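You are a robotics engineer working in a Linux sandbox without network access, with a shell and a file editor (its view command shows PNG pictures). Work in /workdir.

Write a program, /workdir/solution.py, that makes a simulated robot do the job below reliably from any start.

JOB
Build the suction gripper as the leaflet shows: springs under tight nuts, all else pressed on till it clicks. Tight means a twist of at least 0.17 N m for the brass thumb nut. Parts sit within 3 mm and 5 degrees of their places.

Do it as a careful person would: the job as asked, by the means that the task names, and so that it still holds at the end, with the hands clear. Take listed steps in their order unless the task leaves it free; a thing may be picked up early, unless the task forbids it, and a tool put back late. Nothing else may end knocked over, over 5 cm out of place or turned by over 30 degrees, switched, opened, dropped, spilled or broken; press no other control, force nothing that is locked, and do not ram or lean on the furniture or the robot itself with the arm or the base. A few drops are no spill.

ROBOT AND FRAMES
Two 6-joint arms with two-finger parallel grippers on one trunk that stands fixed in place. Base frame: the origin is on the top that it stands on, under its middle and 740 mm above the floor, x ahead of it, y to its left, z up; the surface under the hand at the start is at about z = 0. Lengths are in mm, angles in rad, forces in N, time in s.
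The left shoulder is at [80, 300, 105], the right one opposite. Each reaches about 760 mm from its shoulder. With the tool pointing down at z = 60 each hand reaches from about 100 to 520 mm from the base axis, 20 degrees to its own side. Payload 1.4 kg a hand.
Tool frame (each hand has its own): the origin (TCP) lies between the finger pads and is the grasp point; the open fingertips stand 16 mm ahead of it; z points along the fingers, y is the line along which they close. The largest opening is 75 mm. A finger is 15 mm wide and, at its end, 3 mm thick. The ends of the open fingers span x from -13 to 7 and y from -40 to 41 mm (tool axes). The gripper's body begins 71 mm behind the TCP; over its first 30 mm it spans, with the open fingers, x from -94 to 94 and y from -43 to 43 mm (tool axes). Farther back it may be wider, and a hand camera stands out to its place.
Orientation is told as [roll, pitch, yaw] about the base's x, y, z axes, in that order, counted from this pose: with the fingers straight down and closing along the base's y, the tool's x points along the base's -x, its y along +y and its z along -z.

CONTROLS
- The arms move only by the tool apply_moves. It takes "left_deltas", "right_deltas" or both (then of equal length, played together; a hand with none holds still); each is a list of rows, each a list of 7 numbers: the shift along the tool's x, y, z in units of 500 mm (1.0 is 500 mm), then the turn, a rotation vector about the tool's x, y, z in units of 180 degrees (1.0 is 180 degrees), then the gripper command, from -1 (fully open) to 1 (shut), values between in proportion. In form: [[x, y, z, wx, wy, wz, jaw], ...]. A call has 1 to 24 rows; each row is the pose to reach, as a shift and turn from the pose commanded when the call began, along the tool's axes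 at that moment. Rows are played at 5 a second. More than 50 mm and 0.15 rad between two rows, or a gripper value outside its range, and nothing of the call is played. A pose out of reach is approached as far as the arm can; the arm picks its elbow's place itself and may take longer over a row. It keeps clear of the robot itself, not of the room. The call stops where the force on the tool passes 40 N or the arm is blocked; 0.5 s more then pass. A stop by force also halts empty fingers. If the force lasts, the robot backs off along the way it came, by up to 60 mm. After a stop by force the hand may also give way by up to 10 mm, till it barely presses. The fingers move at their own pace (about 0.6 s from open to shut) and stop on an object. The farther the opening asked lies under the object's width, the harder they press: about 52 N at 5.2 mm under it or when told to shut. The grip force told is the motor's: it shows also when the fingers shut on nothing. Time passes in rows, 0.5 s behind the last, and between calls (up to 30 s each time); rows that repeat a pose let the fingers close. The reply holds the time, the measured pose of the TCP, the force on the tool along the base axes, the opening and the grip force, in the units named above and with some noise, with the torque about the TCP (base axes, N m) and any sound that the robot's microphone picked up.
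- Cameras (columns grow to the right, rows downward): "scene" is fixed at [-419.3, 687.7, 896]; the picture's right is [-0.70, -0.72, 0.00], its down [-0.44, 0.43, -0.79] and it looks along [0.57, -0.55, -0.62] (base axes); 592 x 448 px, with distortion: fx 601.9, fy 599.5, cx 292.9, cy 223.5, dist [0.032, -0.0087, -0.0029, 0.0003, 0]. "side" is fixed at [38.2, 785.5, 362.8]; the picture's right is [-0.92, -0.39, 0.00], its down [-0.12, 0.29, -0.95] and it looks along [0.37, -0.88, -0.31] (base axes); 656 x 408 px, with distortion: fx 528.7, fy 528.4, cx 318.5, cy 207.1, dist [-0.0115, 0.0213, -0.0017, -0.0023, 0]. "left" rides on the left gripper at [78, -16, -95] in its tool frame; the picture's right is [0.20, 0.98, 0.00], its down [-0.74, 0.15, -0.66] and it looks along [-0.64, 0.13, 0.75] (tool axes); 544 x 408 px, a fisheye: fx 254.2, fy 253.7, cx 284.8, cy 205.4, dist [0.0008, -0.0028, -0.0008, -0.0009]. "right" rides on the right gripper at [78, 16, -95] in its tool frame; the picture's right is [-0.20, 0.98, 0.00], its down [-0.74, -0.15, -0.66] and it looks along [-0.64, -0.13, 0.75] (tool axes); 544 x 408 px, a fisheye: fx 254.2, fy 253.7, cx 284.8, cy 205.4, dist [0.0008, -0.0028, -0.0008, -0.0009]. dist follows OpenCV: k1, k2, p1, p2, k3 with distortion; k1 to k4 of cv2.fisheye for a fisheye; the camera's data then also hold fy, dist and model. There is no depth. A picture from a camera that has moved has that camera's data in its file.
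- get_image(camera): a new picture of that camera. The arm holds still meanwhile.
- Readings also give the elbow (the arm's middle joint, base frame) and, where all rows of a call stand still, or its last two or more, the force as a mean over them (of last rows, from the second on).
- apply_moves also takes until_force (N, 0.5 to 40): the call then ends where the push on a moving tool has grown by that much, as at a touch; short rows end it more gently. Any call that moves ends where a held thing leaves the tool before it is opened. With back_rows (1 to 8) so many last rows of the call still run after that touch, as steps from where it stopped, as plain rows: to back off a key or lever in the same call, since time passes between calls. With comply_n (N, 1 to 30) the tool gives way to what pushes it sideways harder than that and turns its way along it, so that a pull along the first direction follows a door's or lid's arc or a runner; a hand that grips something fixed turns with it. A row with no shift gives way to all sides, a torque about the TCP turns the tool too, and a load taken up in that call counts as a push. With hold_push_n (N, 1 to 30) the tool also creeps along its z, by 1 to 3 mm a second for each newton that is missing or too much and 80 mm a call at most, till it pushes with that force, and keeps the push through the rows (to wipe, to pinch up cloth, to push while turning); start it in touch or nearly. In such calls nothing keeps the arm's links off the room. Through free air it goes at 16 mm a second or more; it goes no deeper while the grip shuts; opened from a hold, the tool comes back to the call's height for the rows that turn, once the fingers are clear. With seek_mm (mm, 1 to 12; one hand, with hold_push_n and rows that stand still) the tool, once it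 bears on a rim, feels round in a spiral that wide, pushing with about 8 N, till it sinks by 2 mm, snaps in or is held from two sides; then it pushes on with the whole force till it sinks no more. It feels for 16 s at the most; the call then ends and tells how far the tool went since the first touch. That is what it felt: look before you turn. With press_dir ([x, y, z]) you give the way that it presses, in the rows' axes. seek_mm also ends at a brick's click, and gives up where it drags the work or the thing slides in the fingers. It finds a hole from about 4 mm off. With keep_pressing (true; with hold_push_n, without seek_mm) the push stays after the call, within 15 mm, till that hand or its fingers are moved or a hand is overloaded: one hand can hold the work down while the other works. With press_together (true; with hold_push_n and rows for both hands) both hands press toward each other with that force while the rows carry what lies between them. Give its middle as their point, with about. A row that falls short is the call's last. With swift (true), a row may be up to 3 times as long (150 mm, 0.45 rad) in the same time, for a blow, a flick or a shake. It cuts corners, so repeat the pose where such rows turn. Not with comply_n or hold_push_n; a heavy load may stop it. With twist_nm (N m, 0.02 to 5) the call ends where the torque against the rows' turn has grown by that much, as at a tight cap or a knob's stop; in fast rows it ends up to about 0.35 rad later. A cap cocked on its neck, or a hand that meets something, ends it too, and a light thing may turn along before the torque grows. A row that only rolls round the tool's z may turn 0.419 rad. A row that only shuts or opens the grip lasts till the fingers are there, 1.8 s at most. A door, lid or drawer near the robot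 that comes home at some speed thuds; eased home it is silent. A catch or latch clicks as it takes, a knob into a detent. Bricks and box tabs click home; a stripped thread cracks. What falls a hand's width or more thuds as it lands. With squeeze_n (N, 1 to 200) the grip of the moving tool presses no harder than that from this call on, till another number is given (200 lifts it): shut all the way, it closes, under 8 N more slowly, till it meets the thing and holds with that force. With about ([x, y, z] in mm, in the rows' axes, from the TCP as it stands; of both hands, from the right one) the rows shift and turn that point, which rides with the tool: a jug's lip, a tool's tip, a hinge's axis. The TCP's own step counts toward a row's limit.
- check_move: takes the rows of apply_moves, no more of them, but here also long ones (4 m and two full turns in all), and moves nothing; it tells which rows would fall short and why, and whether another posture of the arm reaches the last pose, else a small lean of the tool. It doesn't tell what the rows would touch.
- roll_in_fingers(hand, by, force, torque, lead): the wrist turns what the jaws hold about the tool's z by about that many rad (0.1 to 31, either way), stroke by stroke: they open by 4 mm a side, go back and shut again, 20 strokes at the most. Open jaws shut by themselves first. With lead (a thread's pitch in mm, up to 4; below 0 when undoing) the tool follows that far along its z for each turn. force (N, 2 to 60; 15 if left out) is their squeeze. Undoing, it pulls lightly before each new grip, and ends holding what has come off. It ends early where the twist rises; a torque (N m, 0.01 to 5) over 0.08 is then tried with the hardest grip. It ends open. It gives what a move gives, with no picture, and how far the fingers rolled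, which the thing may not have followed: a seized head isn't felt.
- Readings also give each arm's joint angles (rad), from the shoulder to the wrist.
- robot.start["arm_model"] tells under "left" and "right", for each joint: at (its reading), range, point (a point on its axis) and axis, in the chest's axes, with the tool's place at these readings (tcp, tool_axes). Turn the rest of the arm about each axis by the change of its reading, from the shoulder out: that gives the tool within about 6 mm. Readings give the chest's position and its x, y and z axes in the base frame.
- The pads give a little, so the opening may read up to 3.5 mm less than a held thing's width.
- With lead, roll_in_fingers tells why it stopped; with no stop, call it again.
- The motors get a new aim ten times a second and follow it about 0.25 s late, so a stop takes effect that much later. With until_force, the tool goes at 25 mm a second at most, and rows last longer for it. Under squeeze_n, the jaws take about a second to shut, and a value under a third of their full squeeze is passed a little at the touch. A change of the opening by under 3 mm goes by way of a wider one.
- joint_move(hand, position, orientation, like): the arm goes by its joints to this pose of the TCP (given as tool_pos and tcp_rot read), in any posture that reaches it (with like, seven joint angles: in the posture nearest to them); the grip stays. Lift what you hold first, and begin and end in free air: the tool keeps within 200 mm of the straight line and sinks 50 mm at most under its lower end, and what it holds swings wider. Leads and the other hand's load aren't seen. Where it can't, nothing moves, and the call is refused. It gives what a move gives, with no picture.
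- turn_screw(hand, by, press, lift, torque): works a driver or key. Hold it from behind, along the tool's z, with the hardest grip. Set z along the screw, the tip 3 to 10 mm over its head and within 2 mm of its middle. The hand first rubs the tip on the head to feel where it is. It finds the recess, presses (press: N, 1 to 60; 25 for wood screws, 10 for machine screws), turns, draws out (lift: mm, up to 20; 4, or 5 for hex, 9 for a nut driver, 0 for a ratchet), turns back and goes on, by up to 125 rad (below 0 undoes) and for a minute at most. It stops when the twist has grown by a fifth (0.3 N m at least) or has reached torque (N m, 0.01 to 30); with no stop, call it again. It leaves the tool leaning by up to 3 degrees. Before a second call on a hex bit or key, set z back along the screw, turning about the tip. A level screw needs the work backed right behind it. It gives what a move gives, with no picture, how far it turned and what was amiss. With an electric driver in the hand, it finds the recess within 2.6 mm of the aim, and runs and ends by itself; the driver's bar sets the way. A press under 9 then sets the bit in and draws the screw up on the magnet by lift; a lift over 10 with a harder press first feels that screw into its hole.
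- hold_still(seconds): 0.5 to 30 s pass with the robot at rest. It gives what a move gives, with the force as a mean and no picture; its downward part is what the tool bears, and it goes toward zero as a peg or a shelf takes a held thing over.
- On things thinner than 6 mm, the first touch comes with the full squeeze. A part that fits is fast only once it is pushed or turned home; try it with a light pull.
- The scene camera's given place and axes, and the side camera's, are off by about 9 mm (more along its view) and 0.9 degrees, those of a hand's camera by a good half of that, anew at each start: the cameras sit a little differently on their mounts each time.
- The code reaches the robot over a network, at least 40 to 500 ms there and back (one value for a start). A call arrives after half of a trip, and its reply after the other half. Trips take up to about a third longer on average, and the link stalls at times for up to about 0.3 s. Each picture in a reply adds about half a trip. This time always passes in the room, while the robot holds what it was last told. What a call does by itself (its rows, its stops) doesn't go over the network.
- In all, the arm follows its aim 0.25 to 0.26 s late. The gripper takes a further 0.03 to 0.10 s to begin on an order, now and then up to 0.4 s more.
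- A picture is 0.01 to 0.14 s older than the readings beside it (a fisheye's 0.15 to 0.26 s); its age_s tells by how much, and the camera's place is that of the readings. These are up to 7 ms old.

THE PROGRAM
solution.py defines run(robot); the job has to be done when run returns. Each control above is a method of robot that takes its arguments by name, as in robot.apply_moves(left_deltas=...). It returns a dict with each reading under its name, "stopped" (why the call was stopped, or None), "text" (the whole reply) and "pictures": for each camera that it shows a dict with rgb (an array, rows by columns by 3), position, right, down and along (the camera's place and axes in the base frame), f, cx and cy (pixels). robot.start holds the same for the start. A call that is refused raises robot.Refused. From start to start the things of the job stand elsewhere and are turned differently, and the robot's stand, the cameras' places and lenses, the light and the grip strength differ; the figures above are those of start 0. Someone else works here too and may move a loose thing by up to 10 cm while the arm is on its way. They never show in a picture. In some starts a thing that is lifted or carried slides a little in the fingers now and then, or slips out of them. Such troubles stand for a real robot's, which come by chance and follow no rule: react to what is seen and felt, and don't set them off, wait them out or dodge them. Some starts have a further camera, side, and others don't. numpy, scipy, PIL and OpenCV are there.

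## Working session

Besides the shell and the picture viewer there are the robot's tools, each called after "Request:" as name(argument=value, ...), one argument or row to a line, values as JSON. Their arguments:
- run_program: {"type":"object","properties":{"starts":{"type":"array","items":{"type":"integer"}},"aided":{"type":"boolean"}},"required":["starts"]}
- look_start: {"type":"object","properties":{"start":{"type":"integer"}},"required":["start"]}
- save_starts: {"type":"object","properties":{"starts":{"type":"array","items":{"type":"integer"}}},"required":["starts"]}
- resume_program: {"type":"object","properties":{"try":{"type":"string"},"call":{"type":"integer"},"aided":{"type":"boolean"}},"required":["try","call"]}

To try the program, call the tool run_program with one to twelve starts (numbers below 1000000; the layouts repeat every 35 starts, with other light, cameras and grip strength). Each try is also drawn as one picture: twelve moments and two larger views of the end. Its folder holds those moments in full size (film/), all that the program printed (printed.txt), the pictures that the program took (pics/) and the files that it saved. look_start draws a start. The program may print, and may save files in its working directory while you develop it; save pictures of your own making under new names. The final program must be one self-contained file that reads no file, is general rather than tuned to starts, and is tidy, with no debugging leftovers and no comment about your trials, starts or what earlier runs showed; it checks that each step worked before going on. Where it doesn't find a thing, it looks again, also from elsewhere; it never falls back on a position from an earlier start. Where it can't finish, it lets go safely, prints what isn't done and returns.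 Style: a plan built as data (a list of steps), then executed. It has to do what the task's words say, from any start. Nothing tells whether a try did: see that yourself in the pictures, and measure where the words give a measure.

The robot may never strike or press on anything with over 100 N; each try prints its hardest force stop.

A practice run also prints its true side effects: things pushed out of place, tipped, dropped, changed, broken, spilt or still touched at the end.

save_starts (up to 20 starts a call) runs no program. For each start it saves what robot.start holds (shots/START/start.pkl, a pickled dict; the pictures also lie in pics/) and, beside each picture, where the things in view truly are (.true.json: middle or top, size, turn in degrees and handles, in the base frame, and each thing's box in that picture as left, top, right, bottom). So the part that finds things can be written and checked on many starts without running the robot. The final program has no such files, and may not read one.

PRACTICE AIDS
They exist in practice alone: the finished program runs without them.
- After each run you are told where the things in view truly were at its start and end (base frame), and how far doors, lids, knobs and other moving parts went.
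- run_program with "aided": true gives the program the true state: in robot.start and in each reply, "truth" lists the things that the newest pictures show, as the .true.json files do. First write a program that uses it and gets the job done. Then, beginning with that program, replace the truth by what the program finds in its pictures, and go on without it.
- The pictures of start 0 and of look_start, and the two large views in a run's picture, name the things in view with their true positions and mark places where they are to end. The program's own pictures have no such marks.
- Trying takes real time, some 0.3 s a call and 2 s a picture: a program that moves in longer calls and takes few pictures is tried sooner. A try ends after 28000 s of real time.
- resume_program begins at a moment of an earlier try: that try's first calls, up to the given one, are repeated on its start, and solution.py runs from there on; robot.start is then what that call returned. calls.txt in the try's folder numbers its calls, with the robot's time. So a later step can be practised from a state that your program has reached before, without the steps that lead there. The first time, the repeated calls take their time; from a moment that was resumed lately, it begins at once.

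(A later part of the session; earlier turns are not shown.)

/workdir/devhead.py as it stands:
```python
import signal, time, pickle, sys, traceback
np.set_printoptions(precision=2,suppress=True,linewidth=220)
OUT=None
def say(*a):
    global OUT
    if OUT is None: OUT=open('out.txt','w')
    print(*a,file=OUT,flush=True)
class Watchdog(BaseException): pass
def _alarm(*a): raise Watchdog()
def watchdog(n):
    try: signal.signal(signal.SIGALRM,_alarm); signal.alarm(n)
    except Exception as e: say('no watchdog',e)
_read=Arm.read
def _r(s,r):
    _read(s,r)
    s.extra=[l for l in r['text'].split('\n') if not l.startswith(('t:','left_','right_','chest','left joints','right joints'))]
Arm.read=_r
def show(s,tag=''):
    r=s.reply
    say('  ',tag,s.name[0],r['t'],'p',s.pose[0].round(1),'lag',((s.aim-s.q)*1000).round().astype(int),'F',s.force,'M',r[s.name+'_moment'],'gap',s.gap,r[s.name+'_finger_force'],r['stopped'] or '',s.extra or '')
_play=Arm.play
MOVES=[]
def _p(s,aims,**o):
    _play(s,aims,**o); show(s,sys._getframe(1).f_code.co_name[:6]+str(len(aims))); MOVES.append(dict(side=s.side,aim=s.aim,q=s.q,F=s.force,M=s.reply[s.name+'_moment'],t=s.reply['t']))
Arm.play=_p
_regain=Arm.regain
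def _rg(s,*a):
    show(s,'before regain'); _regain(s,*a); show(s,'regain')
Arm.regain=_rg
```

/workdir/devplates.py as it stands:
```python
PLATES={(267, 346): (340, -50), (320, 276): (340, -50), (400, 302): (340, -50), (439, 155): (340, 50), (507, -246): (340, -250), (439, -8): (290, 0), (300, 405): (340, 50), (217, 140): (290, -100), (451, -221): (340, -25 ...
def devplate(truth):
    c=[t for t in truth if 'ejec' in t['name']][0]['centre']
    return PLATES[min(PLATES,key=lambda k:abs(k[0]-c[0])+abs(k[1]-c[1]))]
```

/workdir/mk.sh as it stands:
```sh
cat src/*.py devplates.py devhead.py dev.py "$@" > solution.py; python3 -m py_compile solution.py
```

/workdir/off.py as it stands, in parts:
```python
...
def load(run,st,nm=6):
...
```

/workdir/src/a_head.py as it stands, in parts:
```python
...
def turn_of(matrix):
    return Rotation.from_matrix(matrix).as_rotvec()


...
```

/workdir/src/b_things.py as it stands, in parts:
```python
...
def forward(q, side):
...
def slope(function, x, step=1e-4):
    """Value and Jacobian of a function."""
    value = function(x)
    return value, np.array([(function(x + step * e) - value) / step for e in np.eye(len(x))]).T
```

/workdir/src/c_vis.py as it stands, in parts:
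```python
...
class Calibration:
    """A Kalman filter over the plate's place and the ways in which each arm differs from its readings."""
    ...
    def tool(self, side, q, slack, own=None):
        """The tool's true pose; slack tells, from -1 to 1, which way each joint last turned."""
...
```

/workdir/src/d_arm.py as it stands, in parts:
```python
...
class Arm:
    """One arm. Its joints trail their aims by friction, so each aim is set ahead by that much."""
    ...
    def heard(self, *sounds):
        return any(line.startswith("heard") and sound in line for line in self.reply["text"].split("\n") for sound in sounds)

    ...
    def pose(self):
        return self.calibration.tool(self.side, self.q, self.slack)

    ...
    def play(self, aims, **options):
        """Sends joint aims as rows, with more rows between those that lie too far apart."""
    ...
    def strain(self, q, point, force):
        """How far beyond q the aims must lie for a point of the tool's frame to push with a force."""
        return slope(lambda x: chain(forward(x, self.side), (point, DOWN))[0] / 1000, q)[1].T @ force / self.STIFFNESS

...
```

```bash
cd /workdir && sed -n '292,420p' runs/012_start0/out.txt | grep -v settle | cut -c1-170; grep -n "341.4\|340.1\|270.3" runs/012_start0/calls.txt | cut -c1-200; head -3 runs/012_start0/calls.txt | cut -c1-200
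```

```text
>> do box probe at (0, -38) on the plate 224s cpu 10
carry right box probe [ 413.52 -222.29    0.  ] cost 0.0 lean 0.10 38 [337.04 -87.68  50.  ] True
>> pick 224s cpu 10
   follow15 r 349.6 p [ 409.8 -227.8   77.4] lag [  1  12  15 -22  10  -8] F [-0.3 -1.   0.4] M [-0.01, 0.03, -0.01] gap 37.7 0.1  
look 44 pick 1 [-0.24  0.02 -0.35]
   follow2 r 351.1 p [ 408.7 -225.1   69.9] lag [  7 -33  24 -29 -17  13] F [2.2 0.3 1.2] M [-0.05, 0.03, 0.02] gap 37.7 0.0  
   follow5 r 354.1 p [ 405.  -223.7   32.6] lag [ -4  19   8 -16 -17 -10] F [1.6 0.3 0. ] M [-0.01, 0.03, 0.0] gap 37.7 0.1  
look 45 pick 0 [0. 0. 0.]
   set_op5 r 363.9 p [ 407.9 -222.5   34.4] lag [ -4 -27   8 -19  -3   6] F [ 1.   0.5 -0.3] M [-0.05, 0.0, 0.02] gap 16.8 51.8  
look 46 pick 0 [0. 0. 0.]
grip box probe [-0.05 -0.   33.8 ] tilt 0.6 true-est [-1.06  0.79  0.18] tilt 0 yaw 116.0 None
   follow4 r 365.8 p [ 407.  -222.1   63. ] lag [ -5 -24 -29  23  -1   8] F [ 0.   0.3 -1.7] M [0.0, -0.02, 0.01] gap 16.8 51.8  
>> slip_over box probe at (0, -38) on the plate 235s cpu 11
   follow17 r 369.9 p [333.1 -89.3 103. ] lag [  1 -39  24 -25 -11 -11] F [2.1 2.  1.4] M [-0.03, -0.02, -0.01] gap 16.8 51.8  
look 47 slip_over 6 [-0.78  0.82  0.05]
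grip box probe [-0.05 -0.   33.8 ] tilt 0.8 true-est [-0.15 -0.59  0.62] tilt 1 yaw 142.0 None
   follow3 r 371.5 p [330.3 -89.3  93.5] lag [ -9 -27  15 -25  14 -10] F [1.9 1.1 1.4] M [0.0, 0.02, -0.02] gap 16.8 51.8  
   follow3 r 374.9 p [333.6 -90.9  93.2] lag [  5  25  20 -26  20 -19] F [0.  0.9 6.8] M [0.04, 0.0, -0.04] gap 16.8 52.3  
   push10 r 377.6 p [333.3 -90.3  93.1] lag [ 2 26 12  0  4 -7] F [-1.4 -0.6  3.8] M [0.05, -0.02, -0.03] gap 16.8 51.6  
push 5 from (array([-0.23, -0.58]),) off [-0.59 -0.12  9.53]
   follow2 r 378.7 p [335.  -89.7  96.8] lag [  9  19 -20  18  19 -11] F [-1.  -1.3 -1.1] M [0.04, -0.02, -0.02] gap 16.8 52.3  
   follow3 r 383.2 p [334.1 -89.2  90.7] lag [  4 -16  17 -19  14  15] F [2.3 1.  3.4] M [-0.02, 0.08, 0.04] gap 16.8 51.9  
   push10 r 385.9 p [334.  -89.   90.6] lag [ 1 21 14 -1  2  5] F [-0.3 -1.   3.3] M [0.03, -0.03, -0.02] gap 16.8 51.6  
push 5 from (array([0.2 , 0.91]),) off [0.13 1.16 7.03]
   follow3 r 387.2 p [334.5 -89.2  93.5] lag [ -9   9 -15  13   2  -9] F [-2.3 -1.2 -0.8] M [0.01, -0.04, -0.02] gap 16.8 52.4  
   follow4 r 392.0 p [335.  -91.9  93.2] lag [ -4  19  26 -34 -10  12] F [-0.2 -0.1  6.7] M [0.0, 0.01, 0.01] gap 16.8 51.9  
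   push10 r 394.6 p [333.8 -90.4  93.4] lag [ -3  19  23 -10   2  -2] F [ 0.2 -0.3  5. ] M [0.04, 0.01, 0.01] gap 16.8 52.1  
push 5 from (array([ 0.88, -1.75]),) off [-0.24 -0.29  9.78]
   follow2 r 395.7 p [333.5 -91.4  93.6] lag [ 10 -28 -21  18  19  13] F [-0.3  0.  -1. ] M [0.02, -0.01, -0.01] gap 16.8 51.8  
   follow3 r 399.2 p [331.6 -90.4  93.5] lag [  5  19  28 -33  15 -16] F [0.4 0.4 7.8] M [0.02, 0.01, -0.03] gap 16.8 52.2  
   push10 r 401.9 p [331.5 -90.1  93.4] lag [ 1 21 19 -6  0 -4] F [ 0.5 -0.4  5.4] M [0.03, -0.08, -0.03] gap 16.8 51.8  
push 5 from (array([-2.25, -0.43]),) off [-2.43 -0.11  9.85]
   follow2 r 403.0 p [334. -89.  94.] lag [ -9  21 -29  23 -18 -16] F [-2.3 -1.2 -2. ] M [0.01, 0.01, -0.04] gap 16.8 52.2  
   follow3 r 406.4 p [335.4 -89.3  93.2] lag [  3  19  34 -37  16   7] F [0.9 0.6 8.6] M [0.02, 0.11, 0.03] gap 16.8 51.9  
   push10 r 409.1 p [335.3 -89.4  93.3] lag [  2  18  23 -10   4  -4] F [1.9 0.4 7.1] M [0.04, 0.04, 0.01] gap 16.8 52.1  
push 5 from (array([1.33, 0.79]),) off [1.24 0.7  9.68]
   follow2 r 410.2 p [333.7 -89.3  93.1] lag [ 10 -28  18  22  16  -4] F [3.1 2.4 0.1] M [0.02, 0.01, 0.02] gap 16.8 52.1  
   follow3 r 415.9 p [331.3 -89.7  93.2] lag [ -2  21  24 -31   6 -11] F [-0.3  0.2  7.3] M [0.03, -0.03, -0.02] gap 16.8 51.7  
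   push10 r 418.5 p [331.3 -89.7  93.4] lag [-1 21 20 -7  1  1] F [-1.   0.7  4.5] M [0.02, -0.05, 0.0] gap 16.8 51.7  
push 5 from (array([-2.7 ,  0.39]),) off [-2.67  0.37  9.84]
   follow2 r 419.6 p [333.  -88.3  94.5] lag [ -1  15 -19  16   0  12] F [-1.6 -0.9 -1. ] M [0.05, 0.01, 0.03] gap 16.8 52.5  
   follow3 r 423.1 p [332.4 -88.8  93.5] lag [  5 -22  20 -25   1 -15] F [1.1 1.3 2.5] M [-0.01, 0.01, -0.02] gap 16.8 52.1  
   push10 r 425.8 p [331.7 -88.   93.1] lag [ 0 26  7  5  0 -3] F [-0.7 -1.7  2.7] M [0.01, -0.05, 0.01] gap 16.8 52.0  
push 5 from (array([-1.41,  1.41]),) off [-2.06  2.21  9.51]
   follow2 r 426.9 p [331.1 -91.2  94.2] lag [-10  19 -20  15  -1 -13] F [-2.  -1.1 -0.9] M [-0.01, -0.02, 0.0] gap 16.8 52.1  
   follow3 r 431.4 p [331.6 -93.4  93.7] lag [ -6  15  33 -41 -13 -13] F [-0.4  1.1  5.9] M [-0.01, -0.03, -0.02] gap 16.8 52.5  
   push10 r 434.1 p [331.9 -94.   93.7] lag [  0  14  28 -15   1  -1] F [2.1 1.4 7.2] M [0.05, -0.02, 0.02] gap 16.8 51.8  
push 5 from (array([-2.54, -3.44]),) off [-2.31 -3.99 10.14]
   follow3 r 435.4 p [335.6 -91.2  97.5] lag [  0  20 -23  17  15  -1] F [-1.5 -1.4 -1.5] M [0.04, -0.02, -0.01] gap 16.8 52.2  
   follow3 r 441.1 p [334.3 -90.4  93. ] lag [ -3 -11  19 -27  10   9] F [1.4 1.4 3.5] M [0.04, 0.04, 0.03] gap 16.8 52.6  
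   push10 r 443.8 p [335.4 -91.9  93.4] lag [ 2 21 16 -3  2 -1] F [0.4 0.1 5.2] M [0.02, -0.02, -0.01] gap 16.8 51.8  
push 5 from (array([ 0.45, -0.33]),) off [ 1.62 -1.72  9.87]
   follow2 r 444.8 p [336.6 -90.6  95.1] lag [  5  18 -20  18   2 -14] F [-1.7 -1.7 -0.2] M [0.04, -0.02, 0.0] gap 16.8 52.2  
   follow3 r 446.1 p [335.9 -90.9  93.2] lag [  4 -14  24 -28   1 -11] F [2.  1.4 3.5] M [-0.01, 0.08, -0.02] gap 16.8 51.8  
   push10 r 448.8 p [336.1 -91.1  93.5] lag [ 2 24 13  0  0  2] F [0.5 0.2 4.1] M [0.01, -0.02, -0.02] gap 16.8 52.0  
push 5 from (array([ 2.11, -0.81]),) off [ 2.33 -0.89  9.94]
   follow2 r 449.9 p [334.4 -88.7  94.5] lag [  8  22 -25  20   0  15] F [-2.2 -1.6 -1.5] M [-0.01, -0.01, 0.02] gap 16.8 52.0  
   follow3 r 453.4 p [333.2 -87.5  93.2] lag [ -3 -26  28 -33   0  15] F [1.  0.4 2.3] M [-0.05, 0.01, 0.0] gap 16.8 51.6  
   push10 r 456.1 p [333.2 -87.9  93.6] lag [-1 20 18 -6  1  5] F [0.2 0.8 3.9] M [0.01, -0.07, 0.01] gap 16.8 51.6  
push 5 from (array([-0.79,  2.56]),) off [-0.73  2.23 10.02]
   follow2 r 457.1 p [332.3 -90.5  93.3] lag [-10 -28  15  22   1 -11] F [1.6 1.9 0.4] M [0.04, -0.02, -0.01] gap 16.8 51.6  
   follow3 r 463.9 p [331.7 -91.6  93.3] lag [ -4  20  26 -33 -16  11] F [1.  0.6 7.6] M [0.02, -0.02, 0.04] gap 16.8 52.1  
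   push10 r 466.6 p [331.8 -91.7  93.3] lag [-2 24 16 -3 -1  3] F [ 0.6 -0.3  5.3] M [0.03, -0.02, 0.0] gap 16.8 51.9  
push 5 from (array([-2.12, -1.52]),) off [-2.07 -1.58  9.75]
TROUBLE the box probe did not go over its pin
   releas1 r 467.4 p [332.  -92.1  93.2] lag [-1  1  1 -1 -2 -1] F [0.9 0.9 3.1] M [0.01, -0.02, -0.04] gap 16.8 51.9  
   set_op2 r 468.8 p [332.  -92.2  93.4] lag [ 0  2  0  0 -2 -2] F [1.  1.  0.3] M [-0.01, 0.01, 0.01] gap 31.7 0.0  
   follow3 r 470.0 p [332.3 -92.4 130.5] lag [  1  20 -35  32  -1   1] F [-1.3 -0.6 -1.3] M [0.0, -0.01, -0.01] gap 31.7 0.1  
look 48 main 6 [ 0.76  0.15 -0.21]
>> do spring at (45, -85) on the plate 299s cpu 11
carry right spring [335.96  87.16  -0.  ] cost 0.6 lean 0.10 36 [ 382.02 -134.89   50.  ] True
>> pick 300s cpu 13
   follow17 r 475.9 p [334.   82.4  79.2] lag [  4  26   1 -15 -14  -9] F [-1.  -1.5 -1. ] M [-0.01, -0.01, -0.02] gap 35.6 0.1  
look 49 pick 2 [ 0.54 -0.74 -0.07]
   follow3 r 477.5 p [333.5  81.7  49. ] lag [  3  28  12 -18 -14   7] F [-0.2  0.7  0.8] M [-0.06, 0.0, 0.01] gap 35.6 0.0  
   follow3 r 480.2 p [330.9  76.4  17.5] lag [  2 -36  21 -49 -12 -12] F [1.9 2.4 1.2] M [-0.06, -0.03, -0.04] gap 35.6 0.0  
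look 50 pick 1 [-0.   -0.01 -0.03]
   set_op5 r 485.2 p [331.9  81.1  22.4] lag [  0 -32   1 -12 -11   5] F [1.2 1.2 0.5] M [-0.03, -0.05, -0.01] gap 15.7 23.6  
look 51 pick 1 [ 0.23 -0.35  0.26]
grip spring [-0.13  0.   23.12] tilt 0.4 true-est [1.05 4.03 0.36] tilt 0 yaw 6.0 None
   follow5 r 487.2 p [332.8  80.7  56.9] lag [  2  37 -42  31  -8   8] F [-2.3 -3.9 -0.7] M [0.03, -0.03, 0.01] gap 15.7 23.5  
>> slip_over spring at (45, -85) on the plate 309s cpu 13
   follow18 r 491.7 p [ 380.7 -139.1  134.4] lag [  3 -37  21 -24  15  14] F [1.5 1.5 1.8] M [-0.02, 0.0, -0.01] gap 15.7 23.2  
look 52 slip_over 5 [-0.81  1.13 -0.13]
grip spring [-0.13  0.   23.12] tilt 1.2 true-est [2.97 1.84 0.72] tilt 1 yaw -45.0 None
   follow2 r 493.1 p [ 378.8 -137.7  124.3] lag [  9 -33  14 -26  16 -11] F [3.1 1.3 1.5] M [0.03, 0.0, -0.02] gap 15.7 23.2  
165:165 270.3 s apply_moves
217:217 340.1 s apply_moves
218:218 341.4 s apply_moves
1 2.5 s apply_moves
2 2.6 s get_image
3 5.4 s apply_moves
```

```bash
cd /workdir && cat off.py mont.py; ls runs/ runs/012_start0/pics | head -40
```

```text
import os,pickle,time,sys
exec(''.join(open('src/'+f).read() for f in sorted(os.listdir('src'))))
import lay,devplates
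from mont import montage
np.set_printoptions(precision=2,suppress=True,linewidth=220)
def load(run,st,nm=6):
    s0=pickle.load(open(f'shots/{st}/start.pkl','rb')); cal=Calibration({1:read_mount(s0,'left'),-1:read_mount(s0,'right')}); V=[]
    for e in pickle.load(open(f'runs/{run}/views.pkl','rb')):
        v=View(e['pic'],e['side'],e['q'],e['slack'],e['gap']); v.tag=e['tag']; v.truth=e['truth']; V.append(v)
    for sg in(1,-1):
        vs=[v for v in V if v.side==sg and v.gap>74][:nm]
        if vs: cal.set_mount(sg,*fit_mount(vs,cal.mounts[sg]))
    cal.x[:2]=devplates.devplate(lay.things(st)); cal.P[:3,:3]=np.diag([.01,.01,1e-8])
    for v in V: v.prepare(cal.mount(v.side)); v.camera=cal.camera(v)
    return cal,V
def crop(v,px,outl=(),half=30,sc=4,img=None):
    o=np.round(px).astype(int)-half; im=cv2.warpAffine(v.rgb[...,::-1] if img is None else img,np.array([[sc,0,-1.*sc*o[0]],[0,sc,-1.*sc*o[1]]]),(2*half*sc,)*2,flags=cv2.INTER_CUBIC)
    if im.ndim==2: im=np.dstack([im]*3)
    for w in outl: cv2.circle(im,tuple(np.round((w-o)*sc).astype(int)),1,(255,0,255),-1)
    return im
import sys,cv2,numpy as np,os
def montage(ims,cols,out='v/a.png',labels=None):
    h=max(i.shape[0] for i in ims); w=max(i.shape[1] for i in ims)
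    rows=(len(ims)+cols-1)//cols
    M=np.zeros((rows*h,cols*w,3),np.uint8)
    for k,i in enumerate(ims):
        if i.ndim==2: i=np.dstack([i]*3)
        i=np.ascontiguousarray(i)
        if labels: cv2.putText(i,str(labels[k]),(2,12),0,.45,(255,0,255),1)
        M[k//cols*h:k//cols*h+i.shape[0],k%cols*w:k%cols*w+i.shape[1]]=i
    cv2.imwrite(out,M)
if __name__=='__main__':
    cols=int(sys.argv[1]); sc=float(sys.argv[2]); fs=sys.argv[3:]
    crop=None
    if ',' in fs[0]: crop=[int(x) for x in fs.pop(0).split(',')]
    ims=[cv2.imread(f) for f in fs]
    if crop: ims=[i[crop[1]:crop[3],crop[0]:crop[2]] for i in ims]
    montage([cv2.resize(i,None,fx=sc,fy=sc,interpolation=cv2.INTER_CUBIC if sc>1 else cv2.INTER_AREA) for i in ims],cols,labels=[os.path.basename(f)[:-4] for f in fs])
runs/:
003_start0
004_start0
005_start0
006_start1
006_start3
006_start5
006_start7
007_start0
008_start0
009_start0
010_start0
011_start0
012_start0

runs/012_start0/pics:
000_left.json
000_left.png
000_right.json
000_right.png
000_scene.json
000_scene.png
000_side.json
000_side.png
002_left.json
002_left.png
005_left.json
005_left.png
007_left.json
007_left.png
010_left.json
010_left.png
012_left.json
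012_left.png
015_left.json
015_left.png
017_left.json
017_left.png
021_right.json
021_right.png
```

```bash
cd /workdir && python3 -c "
import pickle
M=pickle.load(open('runs/012_start0/moves.pkl','rb'))
for m in M:
    if m['t'] in(341.4,340.1,270.3): print(m['t'],m['aim'].tolist())
" && cat > x1.py <<'EOF'
WATCH=500
def main(robot):
    cal=Calibration({})
    r0=robot.start
    robot.start=robot.hold_still(seconds=.5)
    a=Arm(robot,-1,cal); a.aim=np.array(AIM); a.opening=0
    pt=np.array([1,0,24.])
    def wrench(q,F,M=(0,0,0)):
        R0=forward(q,a.side)[1]
        Jw=slope(lambda x:turn_of(forward(x,a.side)[1]@R0.T),q)[1]
        return a.strain(q,pt,np.array(F,float))+Jw.T@np.array(M,float)/a.STIFFNESS
    def truth():
        r=robot.get_image(camera='right')
        for t in r['truth']:
            if t['name'] in('silencer','vacuum ejector'): say('T',t['name'],t['centre'],t['tilt'],t['yaw'])
    truth()
    say('relax'); a.play([a.q]); truth(); q0=a.q.copy()
    def snap():
        say('push')
        for f in(8,12,16,22):
            a.play([q0+wrench(q0,(0,0,-f))]*2)
            if a.heard('snap'): break
        say('ease')
        for g in(f*.66,f*.33,0):
            a.play([q0+wrench(q0,(0,0,-g))]*2)
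    snap()
    say('pull')
    for f in(4,8,12,16,20,25):
        a.play([q0+wrench(q0,(0,0,f))]*2)
        if a.heard('pop') or a.pose[0][2]>cal.tool(-1,q0,0)[0][2]+8: break
    truth()
    a.play([q0+wrench(q0,(0,0,-3))]*2)
    snap()
    for name,d in(('Mx',(1,0,0)),('My',(0,1,0)),('Mz',(0,0,1))):
        say(name)
        for m in(.15,.25,.35,.5,.7):
            a.play([q0+wrench(q0,(0,0,0),np.array(d)*m)]*2)
            if a.heard('pop'): break
        truth()
        a.play([q0+wrench(q0,(0,0,0),np.array(d)*-.15)]*2)
        snap()
EOF
echo "AIM=$(python3 -c "
import pickle
M=pickle.load(open('runs/012_start0/moves.pkl','rb'))
print([m['aim'].tolist() for m in M if m['t']==341.4][0])")" > aim.py; sh mk.sh aim.py x1.py
```

```text
270.3 [0.7961151908824148, 0.28042417587445345, 1.4974238995895595, 0.9976680375413939, 1.5560740831168483, 0.017171168140938928]
340.1 [0.788597987023532, 0.32870662164177106, 1.558403174468513, 0.9760643774618143, 1.5700073419678278, 0.02770538581563332]
341.4 [0.790382167124198, 0.3758442726296765, 1.6048125723140547, 1.0042190509752456, 1.5733126837694091, 0.03096637923877084]
```

Request:
resume_program(
  try="012_start0",
  call=218,
  aided=true,
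)

```text
start 0: the program ran to its end; ended at 408 s after 66 calls; force stops 0; side effects: sg silencer is still touched; picture: runs/013_start0/film.png
truly, at the start (base frame, mm): spring middle [467.0, 189.0, 13.0], turned 146.0 degrees; spring middle [338.0, 86.0, 13.0], turned 8.0 degrees; spring middle [472.0, 150.0, 13.0], turned 6.0 degrees; spring middle [524.0, 244.0, 13.0], turned 174.0 degrees; vacuum ejector middle [267.0, 346.0, 16.0], turned -85.0 degrees; silencer middle [526.0, -48.0, 13.0], turned 155.0 degrees; box probe middle [413.0, -222.0, 26.0], turned 116.0 degrees; blanking cap middle [213.0, -235.0, 9.0], turned -144.0 degrees; blanking cap middle [486.0, -305.0, 9.0], turned -180.0 degrees; brass thumb nut middle [364.0, 246.0, 8.0], turned -115.0 degrees; suction cup middle [468.0, -153.0, 19.0], turned -72.0 degrees; brass thumb nut middle [205.0, -21.0, 8.0], turned 35.0 degrees; suction cup middle [383.0, -380.0, 19.0], turned 17.0 degrees; brass thumb nut middle [294.0, 170.0, 8.0], turned -174.0 degrees; suction cup middle [387.0, -509.0, 19.0], turned -13.0 degrees; brass thumb nut middle [529.0, 287.0, 8.0], turned 157.0 degrees
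truly, at the end (base frame, mm): spring middle [467.0, 189.0, 13.0], turned 146.0 degrees; spring middle [338.0, 86.0, 13.0], turned 8.0 degrees; spring middle [472.0, 150.0, 13.0], turned 6.0 degrees; spring middle [524.0, 244.0, 13.0], turned 174.0 degrees; vacuum ejector middle [343.0, -21.0, 75.0], turned 91.0 degrees; silencer middle [343.0, -20.0, 96.0], turned 173.0 degrees; box probe middle [413.0, -222.0, 26.0], turned 116.0 degrees; blanking cap middle [390.0, -50.0, 59.0], turned -107.0 degrees; blanking cap middle [290.0, -50.0, 59.0], turned -131.0 degrees; brass thumb nut middle [364.0, 246.0, 8.0], turned -115.0 degrees; suction cup middle [468.0, -153.0, 19.0], turned -72.0 degrees; brass thumb nut middle [205.0, -21.0, 8.0], turned 35.0 degrees; suction cup middle [383.0, -380.0, 19.0], turned 17.0 degrees; brass thumb nut middle [294.0, 170.0, 8.0], turned -174.0 degrees; suction cup middle [387.0, -509.0, 19.0], turned -13.0 degrees; brass thumb nut middle [529.0, 287.0, 8.0], turned 157.0 degrees
```

```bash
cd /workdir && cat $(ls -d runs/* | tail -1)/out.txt | cut -c1-170
```

```text
T vacuum ejector [340.0, -26.0, 66.0] 0 90.0
T silencer [340.0, -26.0, 87.0] 1 172.0
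relax
   main1 r 344.0 p [332.3 -23.4  98.3] lag [2 2 5 1 0 0] F [-0.7 -1.8  0.5] M [0.01, -0.01, -0.02] gap 17.0 51.4  
T vacuum ejector [340.0, -26.0, 66.0] 0 90.0
T silencer [340.0, -26.0, 87.0] 1 172.0
push
   snap2 r 345.4 p [331.8 -22.9  97.8] lag [ 0 35 30 33  2 -1] F [0.5 0.4 5.1] M [0.13, -0.11, 0.0] gap 17.0 51.6  
   snap2 r 346.4 p [331.7 -23.4  97.1] lag [ 0 53 43 51  3 -1] F [ 0.2  1.1 10. ] M [0.16, -0.18, -0.04] gap 17.0 51.3  
   snap2 r 347.5 p [331.  -24.5  96.3] lag [ 0 72 55 65  3 -1] F [-0.1 -0.2 14.5] M [0.15, -0.19, 0.02] gap 17.0 52.2  
   snap2 r 348.6 p [330.5 -25.7  94.8] lag [ 2 99 73 90  8  0] F [-0.5 -0.1 21. ] M [0.2, -0.27, 0.0] gap 17.0 52.2  
ease
   snap2 r 349.7 p [331.5 -24.6  96.3] lag [ 1 66 48 62  4  0] F [-1.1  0.2 12.8] M [0.12, -0.2, -0.03] gap 17.0 52.4  
   snap2 r 350.8 p [332.1 -23.7  97.6] lag [ 1 33 24 32  2  0] F [-0.6 -1.   6.7] M [0.08, -0.12, 0.0] gap 17.0 52.4  
   snap2 r 351.9 p [332.9 -24.2  98.3] lag [2 0 0 0 0 0] F [-0.8 -2.6  0.2] M [0.05, -0.03, 0.05] gap 17.0 51.6  
pull
   main2 r 353.0 p [333.3 -23.9 100.3] lag [  2 -18  -6 -24  -3   0] F [-0.7 -1.4 -1.6] M [0.04, 0.05, -0.01] gap 17.0 51.6  
   main2 r 354.1 p [333.1 -23.8 100.8] lag [  1 -35 -21 -41  -4   0] F [-0.6 -1.4 -2.3] M [-0.01, 0.02, 0.01] gap 17.0 51.9  
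   main2 r 355.1 p [333.6 -23.5 105.2] lag [  1 -52 -22 -70  -5   0] F [-1.5 -2.9 -2.9] M [-0.03, 0.06, 0.02] gap 17.0 52.1  
   main2 r 356.2 p [346.8 -10.7 130.9] lag [  2 -26 -17 -27  -6   0] F [ 0.1 -0.7 -0.8] M [-0.06, 0.0, 0.01] gap 17.0 52.2  
T vacuum ejector [357.0, -10.0, 98.0] 7 90.0
T silencer [355.0, -12.0, 119.0] 7 172.0
   main2 r 357.8 p [336.5 -19.1 107. ] lag [ 0 30 16 32 -1  0] F [ 1.2 -0.2  6.3] M [-0.1, 0.03, 0.01] gap 17.0 52.5  
push
   snap2 r 358.9 p [336.  -18.7 106.3] lag [ 0 52 35 52  1 -1] F [0.3 0.6 9.1] M [-0.07, 0.0, 0.0] gap 17.0 51.8  
   snap2 r 360.0 p [334.7 -18.8 105.3] lag [-1 69 50 65  4  0] F [ 0.7 -1.  11.6] M [-0.13, 0.0, 0.03] gap 17.0 52.2  
   snap2 r 361.0 p [334.1 -19.4 104.5] lag [-1 88 61 83  5  0] F [ 0.6 -0.1 16.7] M [-0.13, 0.02, -0.02] gap 17.0 51.9  
   snap2 r 362.1 p [332.4 -20.5 101.9] lag [ -2 114  78 106   5  -1] F [ 0.7  1.7 22.3] M [-0.1, 0.04, 0.02] gap 17.0 51.6  
ease
   snap2 r 363.2 p [335.4 -20.  104.9] lag [ 1 80 58 75  4  0] F [ 0.2  0.8 16.6] M [-0.11, 0.03, -0.03] gap 17.0 52.2  
   snap2 r 364.3 p [336.1 -19.  106.3] lag [ 0 49 32 49  3  0] F [0.4 0.8 9.8] M [-0.09, 0.01, 0.0] gap 17.0 52.2  
   snap2 r 365.4 p [336.5 -19.1 107.3] lag [ 0 16  7 17 -1  1] F [-0.4 -1.1  3. ] M [-0.04, 0.01, 0.03] gap 17.0 51.9  
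Mx
   main2 r 366.5 p [337.  -19.7 107.3] lag [  1  17   3   9 -11   2] F [1.7 0.4 2.6] M [-0.02, 0.02, 0.0] gap 17.0 52.1  
   main2 r 367.5 p [336.9 -19.5 107.4] lag [  1  14   5   0 -15   5] F [ 0.2 -0.1  2.1] M [-0.03, 0.01, -0.02] gap 17.0 52.0  
   main2 r 368.6 p [336.9 -19.6 107.4] lag [  1  14   3  -6 -23   6] F [0.  0.  1.9] M [-0.07, 0.02, -0.01] gap 17.0 52.1  
   main2 r 369.7 p [336.8 -19.4 107.3] lag [  1  12   2 -16 -31   9] F [-0.2 -1.   1.7] M [-0.12, -0.05, 0.01] gap 17.0 52.2  
   main2 r 370.8 p [336.3 -18.1 107.4] lag [  0   9   2 -30 -40  11] F [-0.8 -0.5  1.1] M [-0.13, -0.04, -0.01] gap 17.0 52.2  
T vacuum ejector [344.0, -20.0, 75.0] 0 91.0
T silencer [344.0, -20.0, 96.0] 0 173.0
   main2 r 372.1 p [336.8 -18.9 107.3] lag [ 3 16  9 28 17 -4] F [ 0.2 -0.9  0.4] M [0.03, -0.03, -0.01] gap 17.0 51.5  
push
   snap2 r 373.2 p [335.4 -18.  106.2] lag [ 0 51 35 53  7 -4] F [-0.6 -0.9  9.7] M [-0.11, -0.01, 0.01] gap 17.0 52.2  
   snap2 r 374.3 p [335.  -18.5 105.5] lag [ 1 67 52 65 10 -3] F [-1.6 -1.  12.6] M [-0.16, -0.04, -0.06] gap 17.0 52.1  
   snap2 r 375.4 p [334.5 -19.  104.4] lag [ 1 86 63 83 12 -3] F [ 0.2  0.6 17. ] M [-0.21, -0.05, -0.03] gap 17.0 52.1  
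   snap2 r 376.5 p [333.1 -20.  101.8] lag [  1 112  80 108  14  -3] F [-0.1  0.9 22.9] M [-0.16, -0.01, 0.02] gap 17.0 51.6  
ease
   snap2 r 377.5 p [333.9 -18.4 104.7] lag [-1 79 59 75  9 -3] F [-0.1 -0.1 15.7] M [-0.1, 0.04, 0.0] gap 17.0 52.2  
   snap2 r 378.6 p [335.8 -18.3 106.3] lag [ 1 48 33 49  8 -3] F [ 1.1 -0.3 10. ] M [-0.06, -0.02, 0.01] gap 17.0 52.0  
   snap2 r 379.7 p [336.6 -19.  107.1] lag [ 3 16  6 18  7 -1] F [-1.5 -0.5  1.9] M [-0.03, 0.0, 0.05] gap 17.0 51.6  
My
   main2 r 380.8 p [336.5 -18.9 107.2] lag [ 2 17  8 29 -2  2] F [-0.2  0.7  1.8] M [-0.05, -0.06, -0.01] gap 17.0 52.1  
   main2 r 381.9 p [336.3 -18.2 107.5] lag [ 1 15 14 32 -9  3] F [ 0.2 -0.2  1.8] M [-0.01, -0.07, 0.01] gap 17.0 51.6  
   main2 r 382.9 p [336.5 -18.6 107.4] lag [  2  17  13  39 -14   5] F [0.  0.3 2.1] M [-0.01, -0.09, 0.01] gap 17.0 51.6  
   main2 r 384.0 p [335.4 -18.7 106.8] lag [  1  20  10  51 -22   9] F [0.3 0.3 3. ] M [-0.01, -0.09, 0.03] gap 17.0 52.1  
   main2 r 385.1 p [335.6 -19.4 106.9] lag [  3  22  11  65 -35  13] F [1.3 1.4 2.9] M [-0.07, -0.12, 0.03] gap 17.0 52.3  
T vacuum ejector [343.0, -20.0, 75.0] 1 91.0
T silencer [343.0, -20.0, 96.0] 1 173.0
   main2 r 386.5 p [335.8 -18.7 107.3] lag [ 2 14  7  4 16 -4] F [-0.9 -0.3  0.7] M [-0.04, -0.04, 0.01] gap 17.0 52.2  
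push
   snap2 r 387.6 p [334.8 -17.8 106.1] lag [-1 49 39 47  7 -4] F [0.7 0.1 8.7] M [-0.05, 0.01, 0.02] gap 17.0 52.4  
   snap2 r 388.6 p [335.  -19.  105.3] lag [ 2 69 50 66 11 -2] F [ 0.8  1.  13.4] M [-0.05, -0.01, -0.01] gap 17.0 52.2  
   snap2 r 389.7 p [333.5 -19.  104.5] lag [ 0 85 66 77 12 -3] F [-0.2  0.8 18.2] M [-0.07, 0.03, 0.0] gap 17.0 52.0  
   snap2 r 390.8 p [331.9 -20.2 101.9] lag [  0 113  79 104  14  -4] F [-0.7 -0.4 22.4] M [-0.09, -0.04, 0.01] gap 17.0 51.9  
ease
   snap2 r 391.9 p [334.  -18.8 104.6] lag [ 0 78 60 73 12 -2] F [-0.7 -0.4 16.7] M [-0.06, -0.01, 0.0] gap 17.0 52.0  
   snap2 r 393.0 p [334.7 -18.1 106. ] lag [ 0 47 34 45  9 -2] F [ 0.2 -0.5 10.3] M [-0.05, -0.02, 0.01] gap 17.0 51.4  
   snap2 r 394.1 p [335.5 -18.  107.1] lag [ 0 14 10 14  5 -3] F [-0.3  0.   3.9] M [-0.02, 0.01, 0.0] gap 17.0 52.1  
Mz
   main2 r 395.1 p [335.5 -18.1 107.1] lag [  1  14   8  15   2 -14] F [-0.7 -0.2  2. ] M [0.01, -0.02, -0.01] gap 17.0 52.1  
   main2 r 396.2 p [335.5 -18.  107.2] lag [  2  14   9  15  -1 -20] F [0.5 1.6 2.6] M [0.02, -0.02, -0.03] gap 17.0 51.8  
   main2 r 397.3 p [336.  -18.5 107.1] lag [  4  14   9  15   0 -18] F [-0.3  0.4  1.9] M [0.01, 0.03, -0.05] gap 17.0 51.7  
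   main2 r 398.4 p [336.1 -18.6 107.2] lag [  5  14  10  14  -4 -19] F [0.2 0.1 1.9] M [0.02, -0.03, 0.01] gap 17.0 52.1  
   main2 r 399.5 p [336.  -18.5 107.2] lag [  7  15   8  17  -4 -15] F [ 0.8 -0.2  2.8] M [0.01, 0.01, -0.07] gap 17.0 51.8  
T vacuum ejector [343.0, -21.0, 75.0] 0 94.0
T silencer [344.0, -20.0, 96.0] 1 176.0
   main2 r 400.8 p [335.9 -19.1 107.3] lag [ 0 15  8 13 11 20] F [ 0.2 -0.2  2.5] M [-0.02, -0.01, 0.02] gap 17.0 52.1  
push
   snap2 r 401.9 p [336.  -19.4 106. ] lag [ 2 50 37 48  8  0] F [0.6 0.8 9.8] M [-0.01, -0.01, 0.03] gap 17.0 52.4  
   snap2 r 403.0 p [334.5 -18.4 105.4] lag [-1 67 52 64  8  1] F [ 1.   2.  14.2] M [0.01, 0.0, 0.04] gap 17.0 51.5  
   snap2 r 404.1 p [334.4 -19.8 104.5] lag [ 1 85 66 77 11  2] F [-0.3  0.  17.3] M [-0.02, -0.03, -0.01] gap 17.0 51.5  
   snap2 r 405.1 p [332.9 -20.3 101.7] lag [  0 111  82 104  12   1] F [ 0.4 -0.2 22.8] M [0.01, 0.01, -0.02] gap 17.0 52.0  
ease
   snap2 r 406.2 p [333.3 -18.7 104.8] lag [-1 78 62 69 10  0] F [ 1.1 -1.3 14.8] M [0.01, 0.03, 0.01] gap 17.0 52.6  
   snap2 r 407.3 p [335.4 -18.8 106. ] lag [ 1 46 34 45  7 -1] F [ 0.2 -0.9 10.7] M [0.0, 0.03, 0.07] gap 17.0 51.7  
   snap2 r 408.4 p [336.  -19.  107.3] lag [ 2 15  9 14  6  0] F [ 0.6 -0.5  4.3] M [0.01, 0.01, 0.02] gap 17.0 52.5  
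END 271s cpu 1
```

```bash
cd /workdir && grep -n " 230.1 " runs/012_start0/calls.txt; cat > setaim.sh <<'EOF'
echo "AIM=$(python3 -c "
import pickle
M=pickle.load(open('runs/$1/moves.pkl','rb'))
print([m['aim'].tolist() for m in M if m['t']==$2][0])")" > aim.py
EOF
cat > xh.py <<'EOF'
WATCH=500
class X:
    def __init__(s,robot,side,pt,names):
        s.robot=robot; s.cal=Calibration({}); robot.start=robot.hold_still(seconds=.5)
        s.a=a=Arm(robot,side,s.cal); a.aim=np.array(AIM); a.opening=0; s.pt=np.array(pt,float); s.names=names; show(a,'start')
    def wrench(s,q,F,M=(0,0,0)):
        a=s.a; R0=forward(q,a.side)[1]
        Jw=slope(lambda x:turn_of(forward(x,a.side)[1]@R0.T),q)[1]
        return q+a.strain(q,s.pt,np.array(F,float))+Jw.T@np.array(M,float)/a.STIFFNESS
    def go(s,q,F,M=(0,0,0),n=3):
        say('ask',np.array(F,float),np.array(M,float)); s.a.play([s.wrench(q,F,M)]*n)
    def truth(s):
        r=s.robot.get_image(camera=s.a.name)
        for t in r['truth']:
            if t['name'] in s.names: say('T',t['name'],t['centre'],t['tilt'],t['yaw'],[l for l in r['text'].split('\n') if 'heard' in l])
EOF
cat > x1.py <<'EOF'
def main(robot):
    x=X(robot,1,(0,0,22),('vacuum ejector',)); a=x.a
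    say('relax'); a.play([a.q]*2); x.truth(); q0=a.q.copy(); z0=a.pose[0][2]
    def snap():
        for f in(4,8,12,16):
            x.go(q0,(0,0,-f))
            if a.heard('snap'): break
        x.go(q0,(0,0,0))
    for rep in range(2):
        say('pull')
        for f in(6,9,12,15,18,21,24,28,32,36):
            x.go(q0,(0,0,f))
            if a.heard('pop') or a.pose[0][2]>z0+12: break
        x.truth()
        if a.pose[0][2]>z0+12: return
        snap()
EOF
sh setaim.sh 012_start0 230.1; sh mk.sh aim.py xh.py x1.py
```

```text
141:141 230.1 s apply_moves
```

Request:
resume_program(
  try="012_start0",
  call=141,
  aided=true,
)

```text
start 0: the program ran to its end; ended at 237 s after 7 calls; force stops 0; side effects: sg ejector is still touched; picture: runs/014_start0/film.png
truly, at the start (base frame, mm): spring middle [467.0, 189.0, 13.0], turned 146.0 degrees; spring middle [338.0, 86.0, 13.0], turned 8.0 degrees; spring middle [472.0, 150.0, 13.0], turned 6.0 degrees; spring middle [524.0, 244.0, 13.0], turned 174.0 degrees; vacuum ejector middle [267.0, 346.0, 16.0], turned -85.0 degrees; silencer middle [526.0, -48.0, 13.0], turned 155.0 degrees; box probe middle [413.0, -222.0, 26.0], turned 116.0 degrees; blanking cap middle [213.0, -235.0, 9.0], turned -144.0 degrees; blanking cap middle [486.0, -305.0, 9.0], turned -180.0 degrees; brass thumb nut middle [364.0, 246.0, 8.0], turned -115.0 degrees; suction cup middle [468.0, -153.0, 19.0], turned -72.0 degrees; brass thumb nut middle [205.0, -21.0, 8.0], turned 35.0 degrees; suction cup middle [383.0, -380.0, 19.0], turned 17.0 degrees; brass thumb nut middle [294.0, 170.0, 8.0], turned -174.0 degrees; suction cup middle [387.0, -509.0, 19.0], turned -13.0 degrees; brass thumb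 nut middle [529.0, 287.0, 8.0], turned 157.0 degrees
truly, at the end (base frame, mm): spring middle [467.0, 189.0, 13.0], turned 146.0 degrees; spring middle [338.0, 86.0, 13.0], turned 8.0 degrees; spring middle [472.0, 150.0, 13.0], turned 6.0 degrees; spring middle [524.0, 244.0, 13.0], turned 174.0 degrees; vacuum ejector middle [342.0, -28.0, 81.0], turned 90.0 degrees; silencer middle [526.0, -48.0, 13.0], turned 155.0 degrees; box probe middle [413.0, -222.0, 26.0], turned 116.0 degrees; blanking cap middle [390.0, -50.0, 59.0], turned -107.0 degrees; blanking cap middle [290.0, -50.0, 59.0], turned -131.0 degrees; brass thumb nut middle [364.0, 246.0, 8.0], turned -115.0 degrees; suction cup middle [468.0, -153.0, 19.0], turned -72.0 degrees; brass thumb nut middle [205.0, -21.0, 8.0], turned 35.0 degrees; suction cup middle [383.0, -380.0, 19.0], turned 17.0 degrees; brass thumb nut middle [294.0, 170.0, 8.0], turned -174.0 degrees; suction cup middle [387.0, -509.0, 19.0], turned -13.0 degrees; brass thumb nut middle [529.0, 287.0, 8.0], turned 157.0 degrees
```

```bash
cd /workdir && cat $(ls -d runs/* | tail -1)/out.txt | cut -c1-170
```

```text
   start l 231.3 p [340.7 -18.7  69.9] lag [ 0 19 23 -3  0 -4] F [ 1.2 -0.9  6.3] M [0.01, -0.08, 0.02] gap 23.4 51.9  
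relax
   main2 l 232.3 p [341.6 -17.9  70. ] lag [2 1 0 0 1 0] F [-0.1  0.4  0.6] M [0.01, -0.04, 0.02] gap 23.4 51.8  
T vacuum ejector [340.0, -26.0, 66.0] 0 90.0 []
pull
ask [0. 0. 6.] [0. 0. 0.]
   go3 l 233.9 p [341.4 -18.3  69.7] lag [  0 -29 -20   0   2   0] F [ 1.2 -0.8 -5.2] M [0.06, -0.02, 0.0] gap 23.4 52.5  
ask [0. 0. 9.] [0. 0. 0.]
   go3 l 235.2 p [341.9 -17.9  70. ] lag [  1 -46 -26  -3   3   1] F [-1.   0.4 -9.3] M [0.03, -0.06, 0.02] gap 23.4 51.8  
ask [ 0.  0. 12.] [0. 0. 0.]
   go3 l 236.5 p [343.4 -20.2  84.3] lag [  1 -42 -11 -19   4  -1] F [-0.2 -0.6 -1.5] M [0.0, 0.01, -0.01] gap 23.4 52.4  ['heard: pop']
T vacuum ejector [342.0, -28.0, 81.0] 2 90.0 []
END 206s cpu 1
```

```bash
cd /workdir && cat > x1.py <<'EOF'
def main(robot):
    x=X(robot,1,(0,0,22),('vacuum ejector',)); a=x.a
    say('relax'); a.play([a.q]*2); x.truth(); q0=a.q.copy(); z0=a.pose[0][2]; say(a.pose[1])
    def snap():
        for f in(0,5,10,16):
            x.go(q0,(0,0,-f))
            if a.heard('snap'): x.go(q0,(0,0,0)); return True
        x.go(q0,(0,0,0))
    for name,d in(('My',(0,0,0,0,1,0)),('Mx',(0,0,0,1,0,0)),('Fx',(20,0,0,0,0,0)),('Fy',(0,20,0,0,0,0)),('Mz',(0,0,0,0,0,1))):
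        say(name); d=np.array(d)
        for m in(.1,.2,.3,.4,.5,.7,.9):
            x.go(q0,d[:3]*m,d[3:]*m)
            if a.heard('pop'): break
        else:
            x.go(q0,(0,0,0)); continue
        x.truth()
        if not snap():
            for f in(6,9,11):
                say('lift'); x.go(q0,(0,0,f)); x.truth()
                if snap(): break
            else: return
EOF
sh mk.sh aim.py xh.py x1.py
```

```text
(no output)
```

Request:
resume_program(
  try="012_start0",
  call=141,
  aided=true,
)

```text
start 0: the program ran to its end; ended at 285 s after 43 calls; force stops 0; side effects: sg ejector is still touched; picture: runs/015_start0/film.png
truly, at the start (base frame, mm): spring middle [467.0, 189.0, 13.0], turned 146.0 degrees; spring middle [338.0, 86.0, 13.0], turned 8.0 degrees; spring middle [472.0, 150.0, 13.0], turned 6.0 degrees; spring middle [524.0, 244.0, 13.0], turned 174.0 degrees; vacuum ejector middle [267.0, 346.0, 16.0], turned -85.0 degrees; silencer middle [526.0, -48.0, 13.0], turned 155.0 degrees; box probe middle [413.0, -222.0, 26.0], turned 116.0 degrees; blanking cap middle [213.0, -235.0, 9.0], turned -144.0 degrees; blanking cap middle [486.0, -305.0, 9.0], turned -180.0 degrees; brass thumb nut middle [364.0, 246.0, 8.0], turned -115.0 degrees; suction cup middle [468.0, -153.0, 19.0], turned -72.0 degrees; brass thumb nut middle [205.0, -21.0, 8.0], turned 35.0 degrees; suction cup middle [383.0, -380.0, 19.0], turned 17.0 degrees; brass thumb nut middle [294.0, 170.0, 8.0], turned -174.0 degrees; suction cup middle [387.0, -509.0, 19.0], turned -13.0 degrees; brass thumb nut middle [529.0, 287.0, 8.0], turned 157.0 degrees
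truly, at the end (base frame, mm): spring middle [467.0, 189.0, 13.0], turned 146.0 degrees; spring middle [338.0, 86.0, 13.0], turned 8.0 degrees; spring middle [472.0, 150.0, 13.0], turned 6.0 degrees; spring middle [524.0, 244.0, 13.0], turned 174.0 degrees; vacuum ejector middle [340.0, -26.0, 66.0], turned 90.0 degrees; silencer middle [526.0, -48.0, 13.0], turned 155.0 degrees; box probe middle [413.0, -222.0, 26.0], turned 116.0 degrees; blanking cap middle [390.0, -50.0, 59.0], turned -107.0 degrees; blanking cap middle [290.0, -50.0, 59.0], turned -131.0 degrees; brass thumb nut middle [364.0, 246.0, 8.0], turned -115.0 degrees; suction cup middle [468.0, -153.0, 19.0], turned -72.0 degrees; brass thumb nut middle [205.0, -21.0, 8.0], turned 35.0 degrees; suction cup middle [383.0, -380.0, 19.0], turned 17.0 degrees; brass thumb nut middle [294.0, 170.0, 8.0], turned -174.0 degrees; suction cup middle [387.0, -509.0, 19.0], turned -13.0 degrees; brass thumb nut middle [529.0, 287.0, 8.0], turned 157.0 degrees
```

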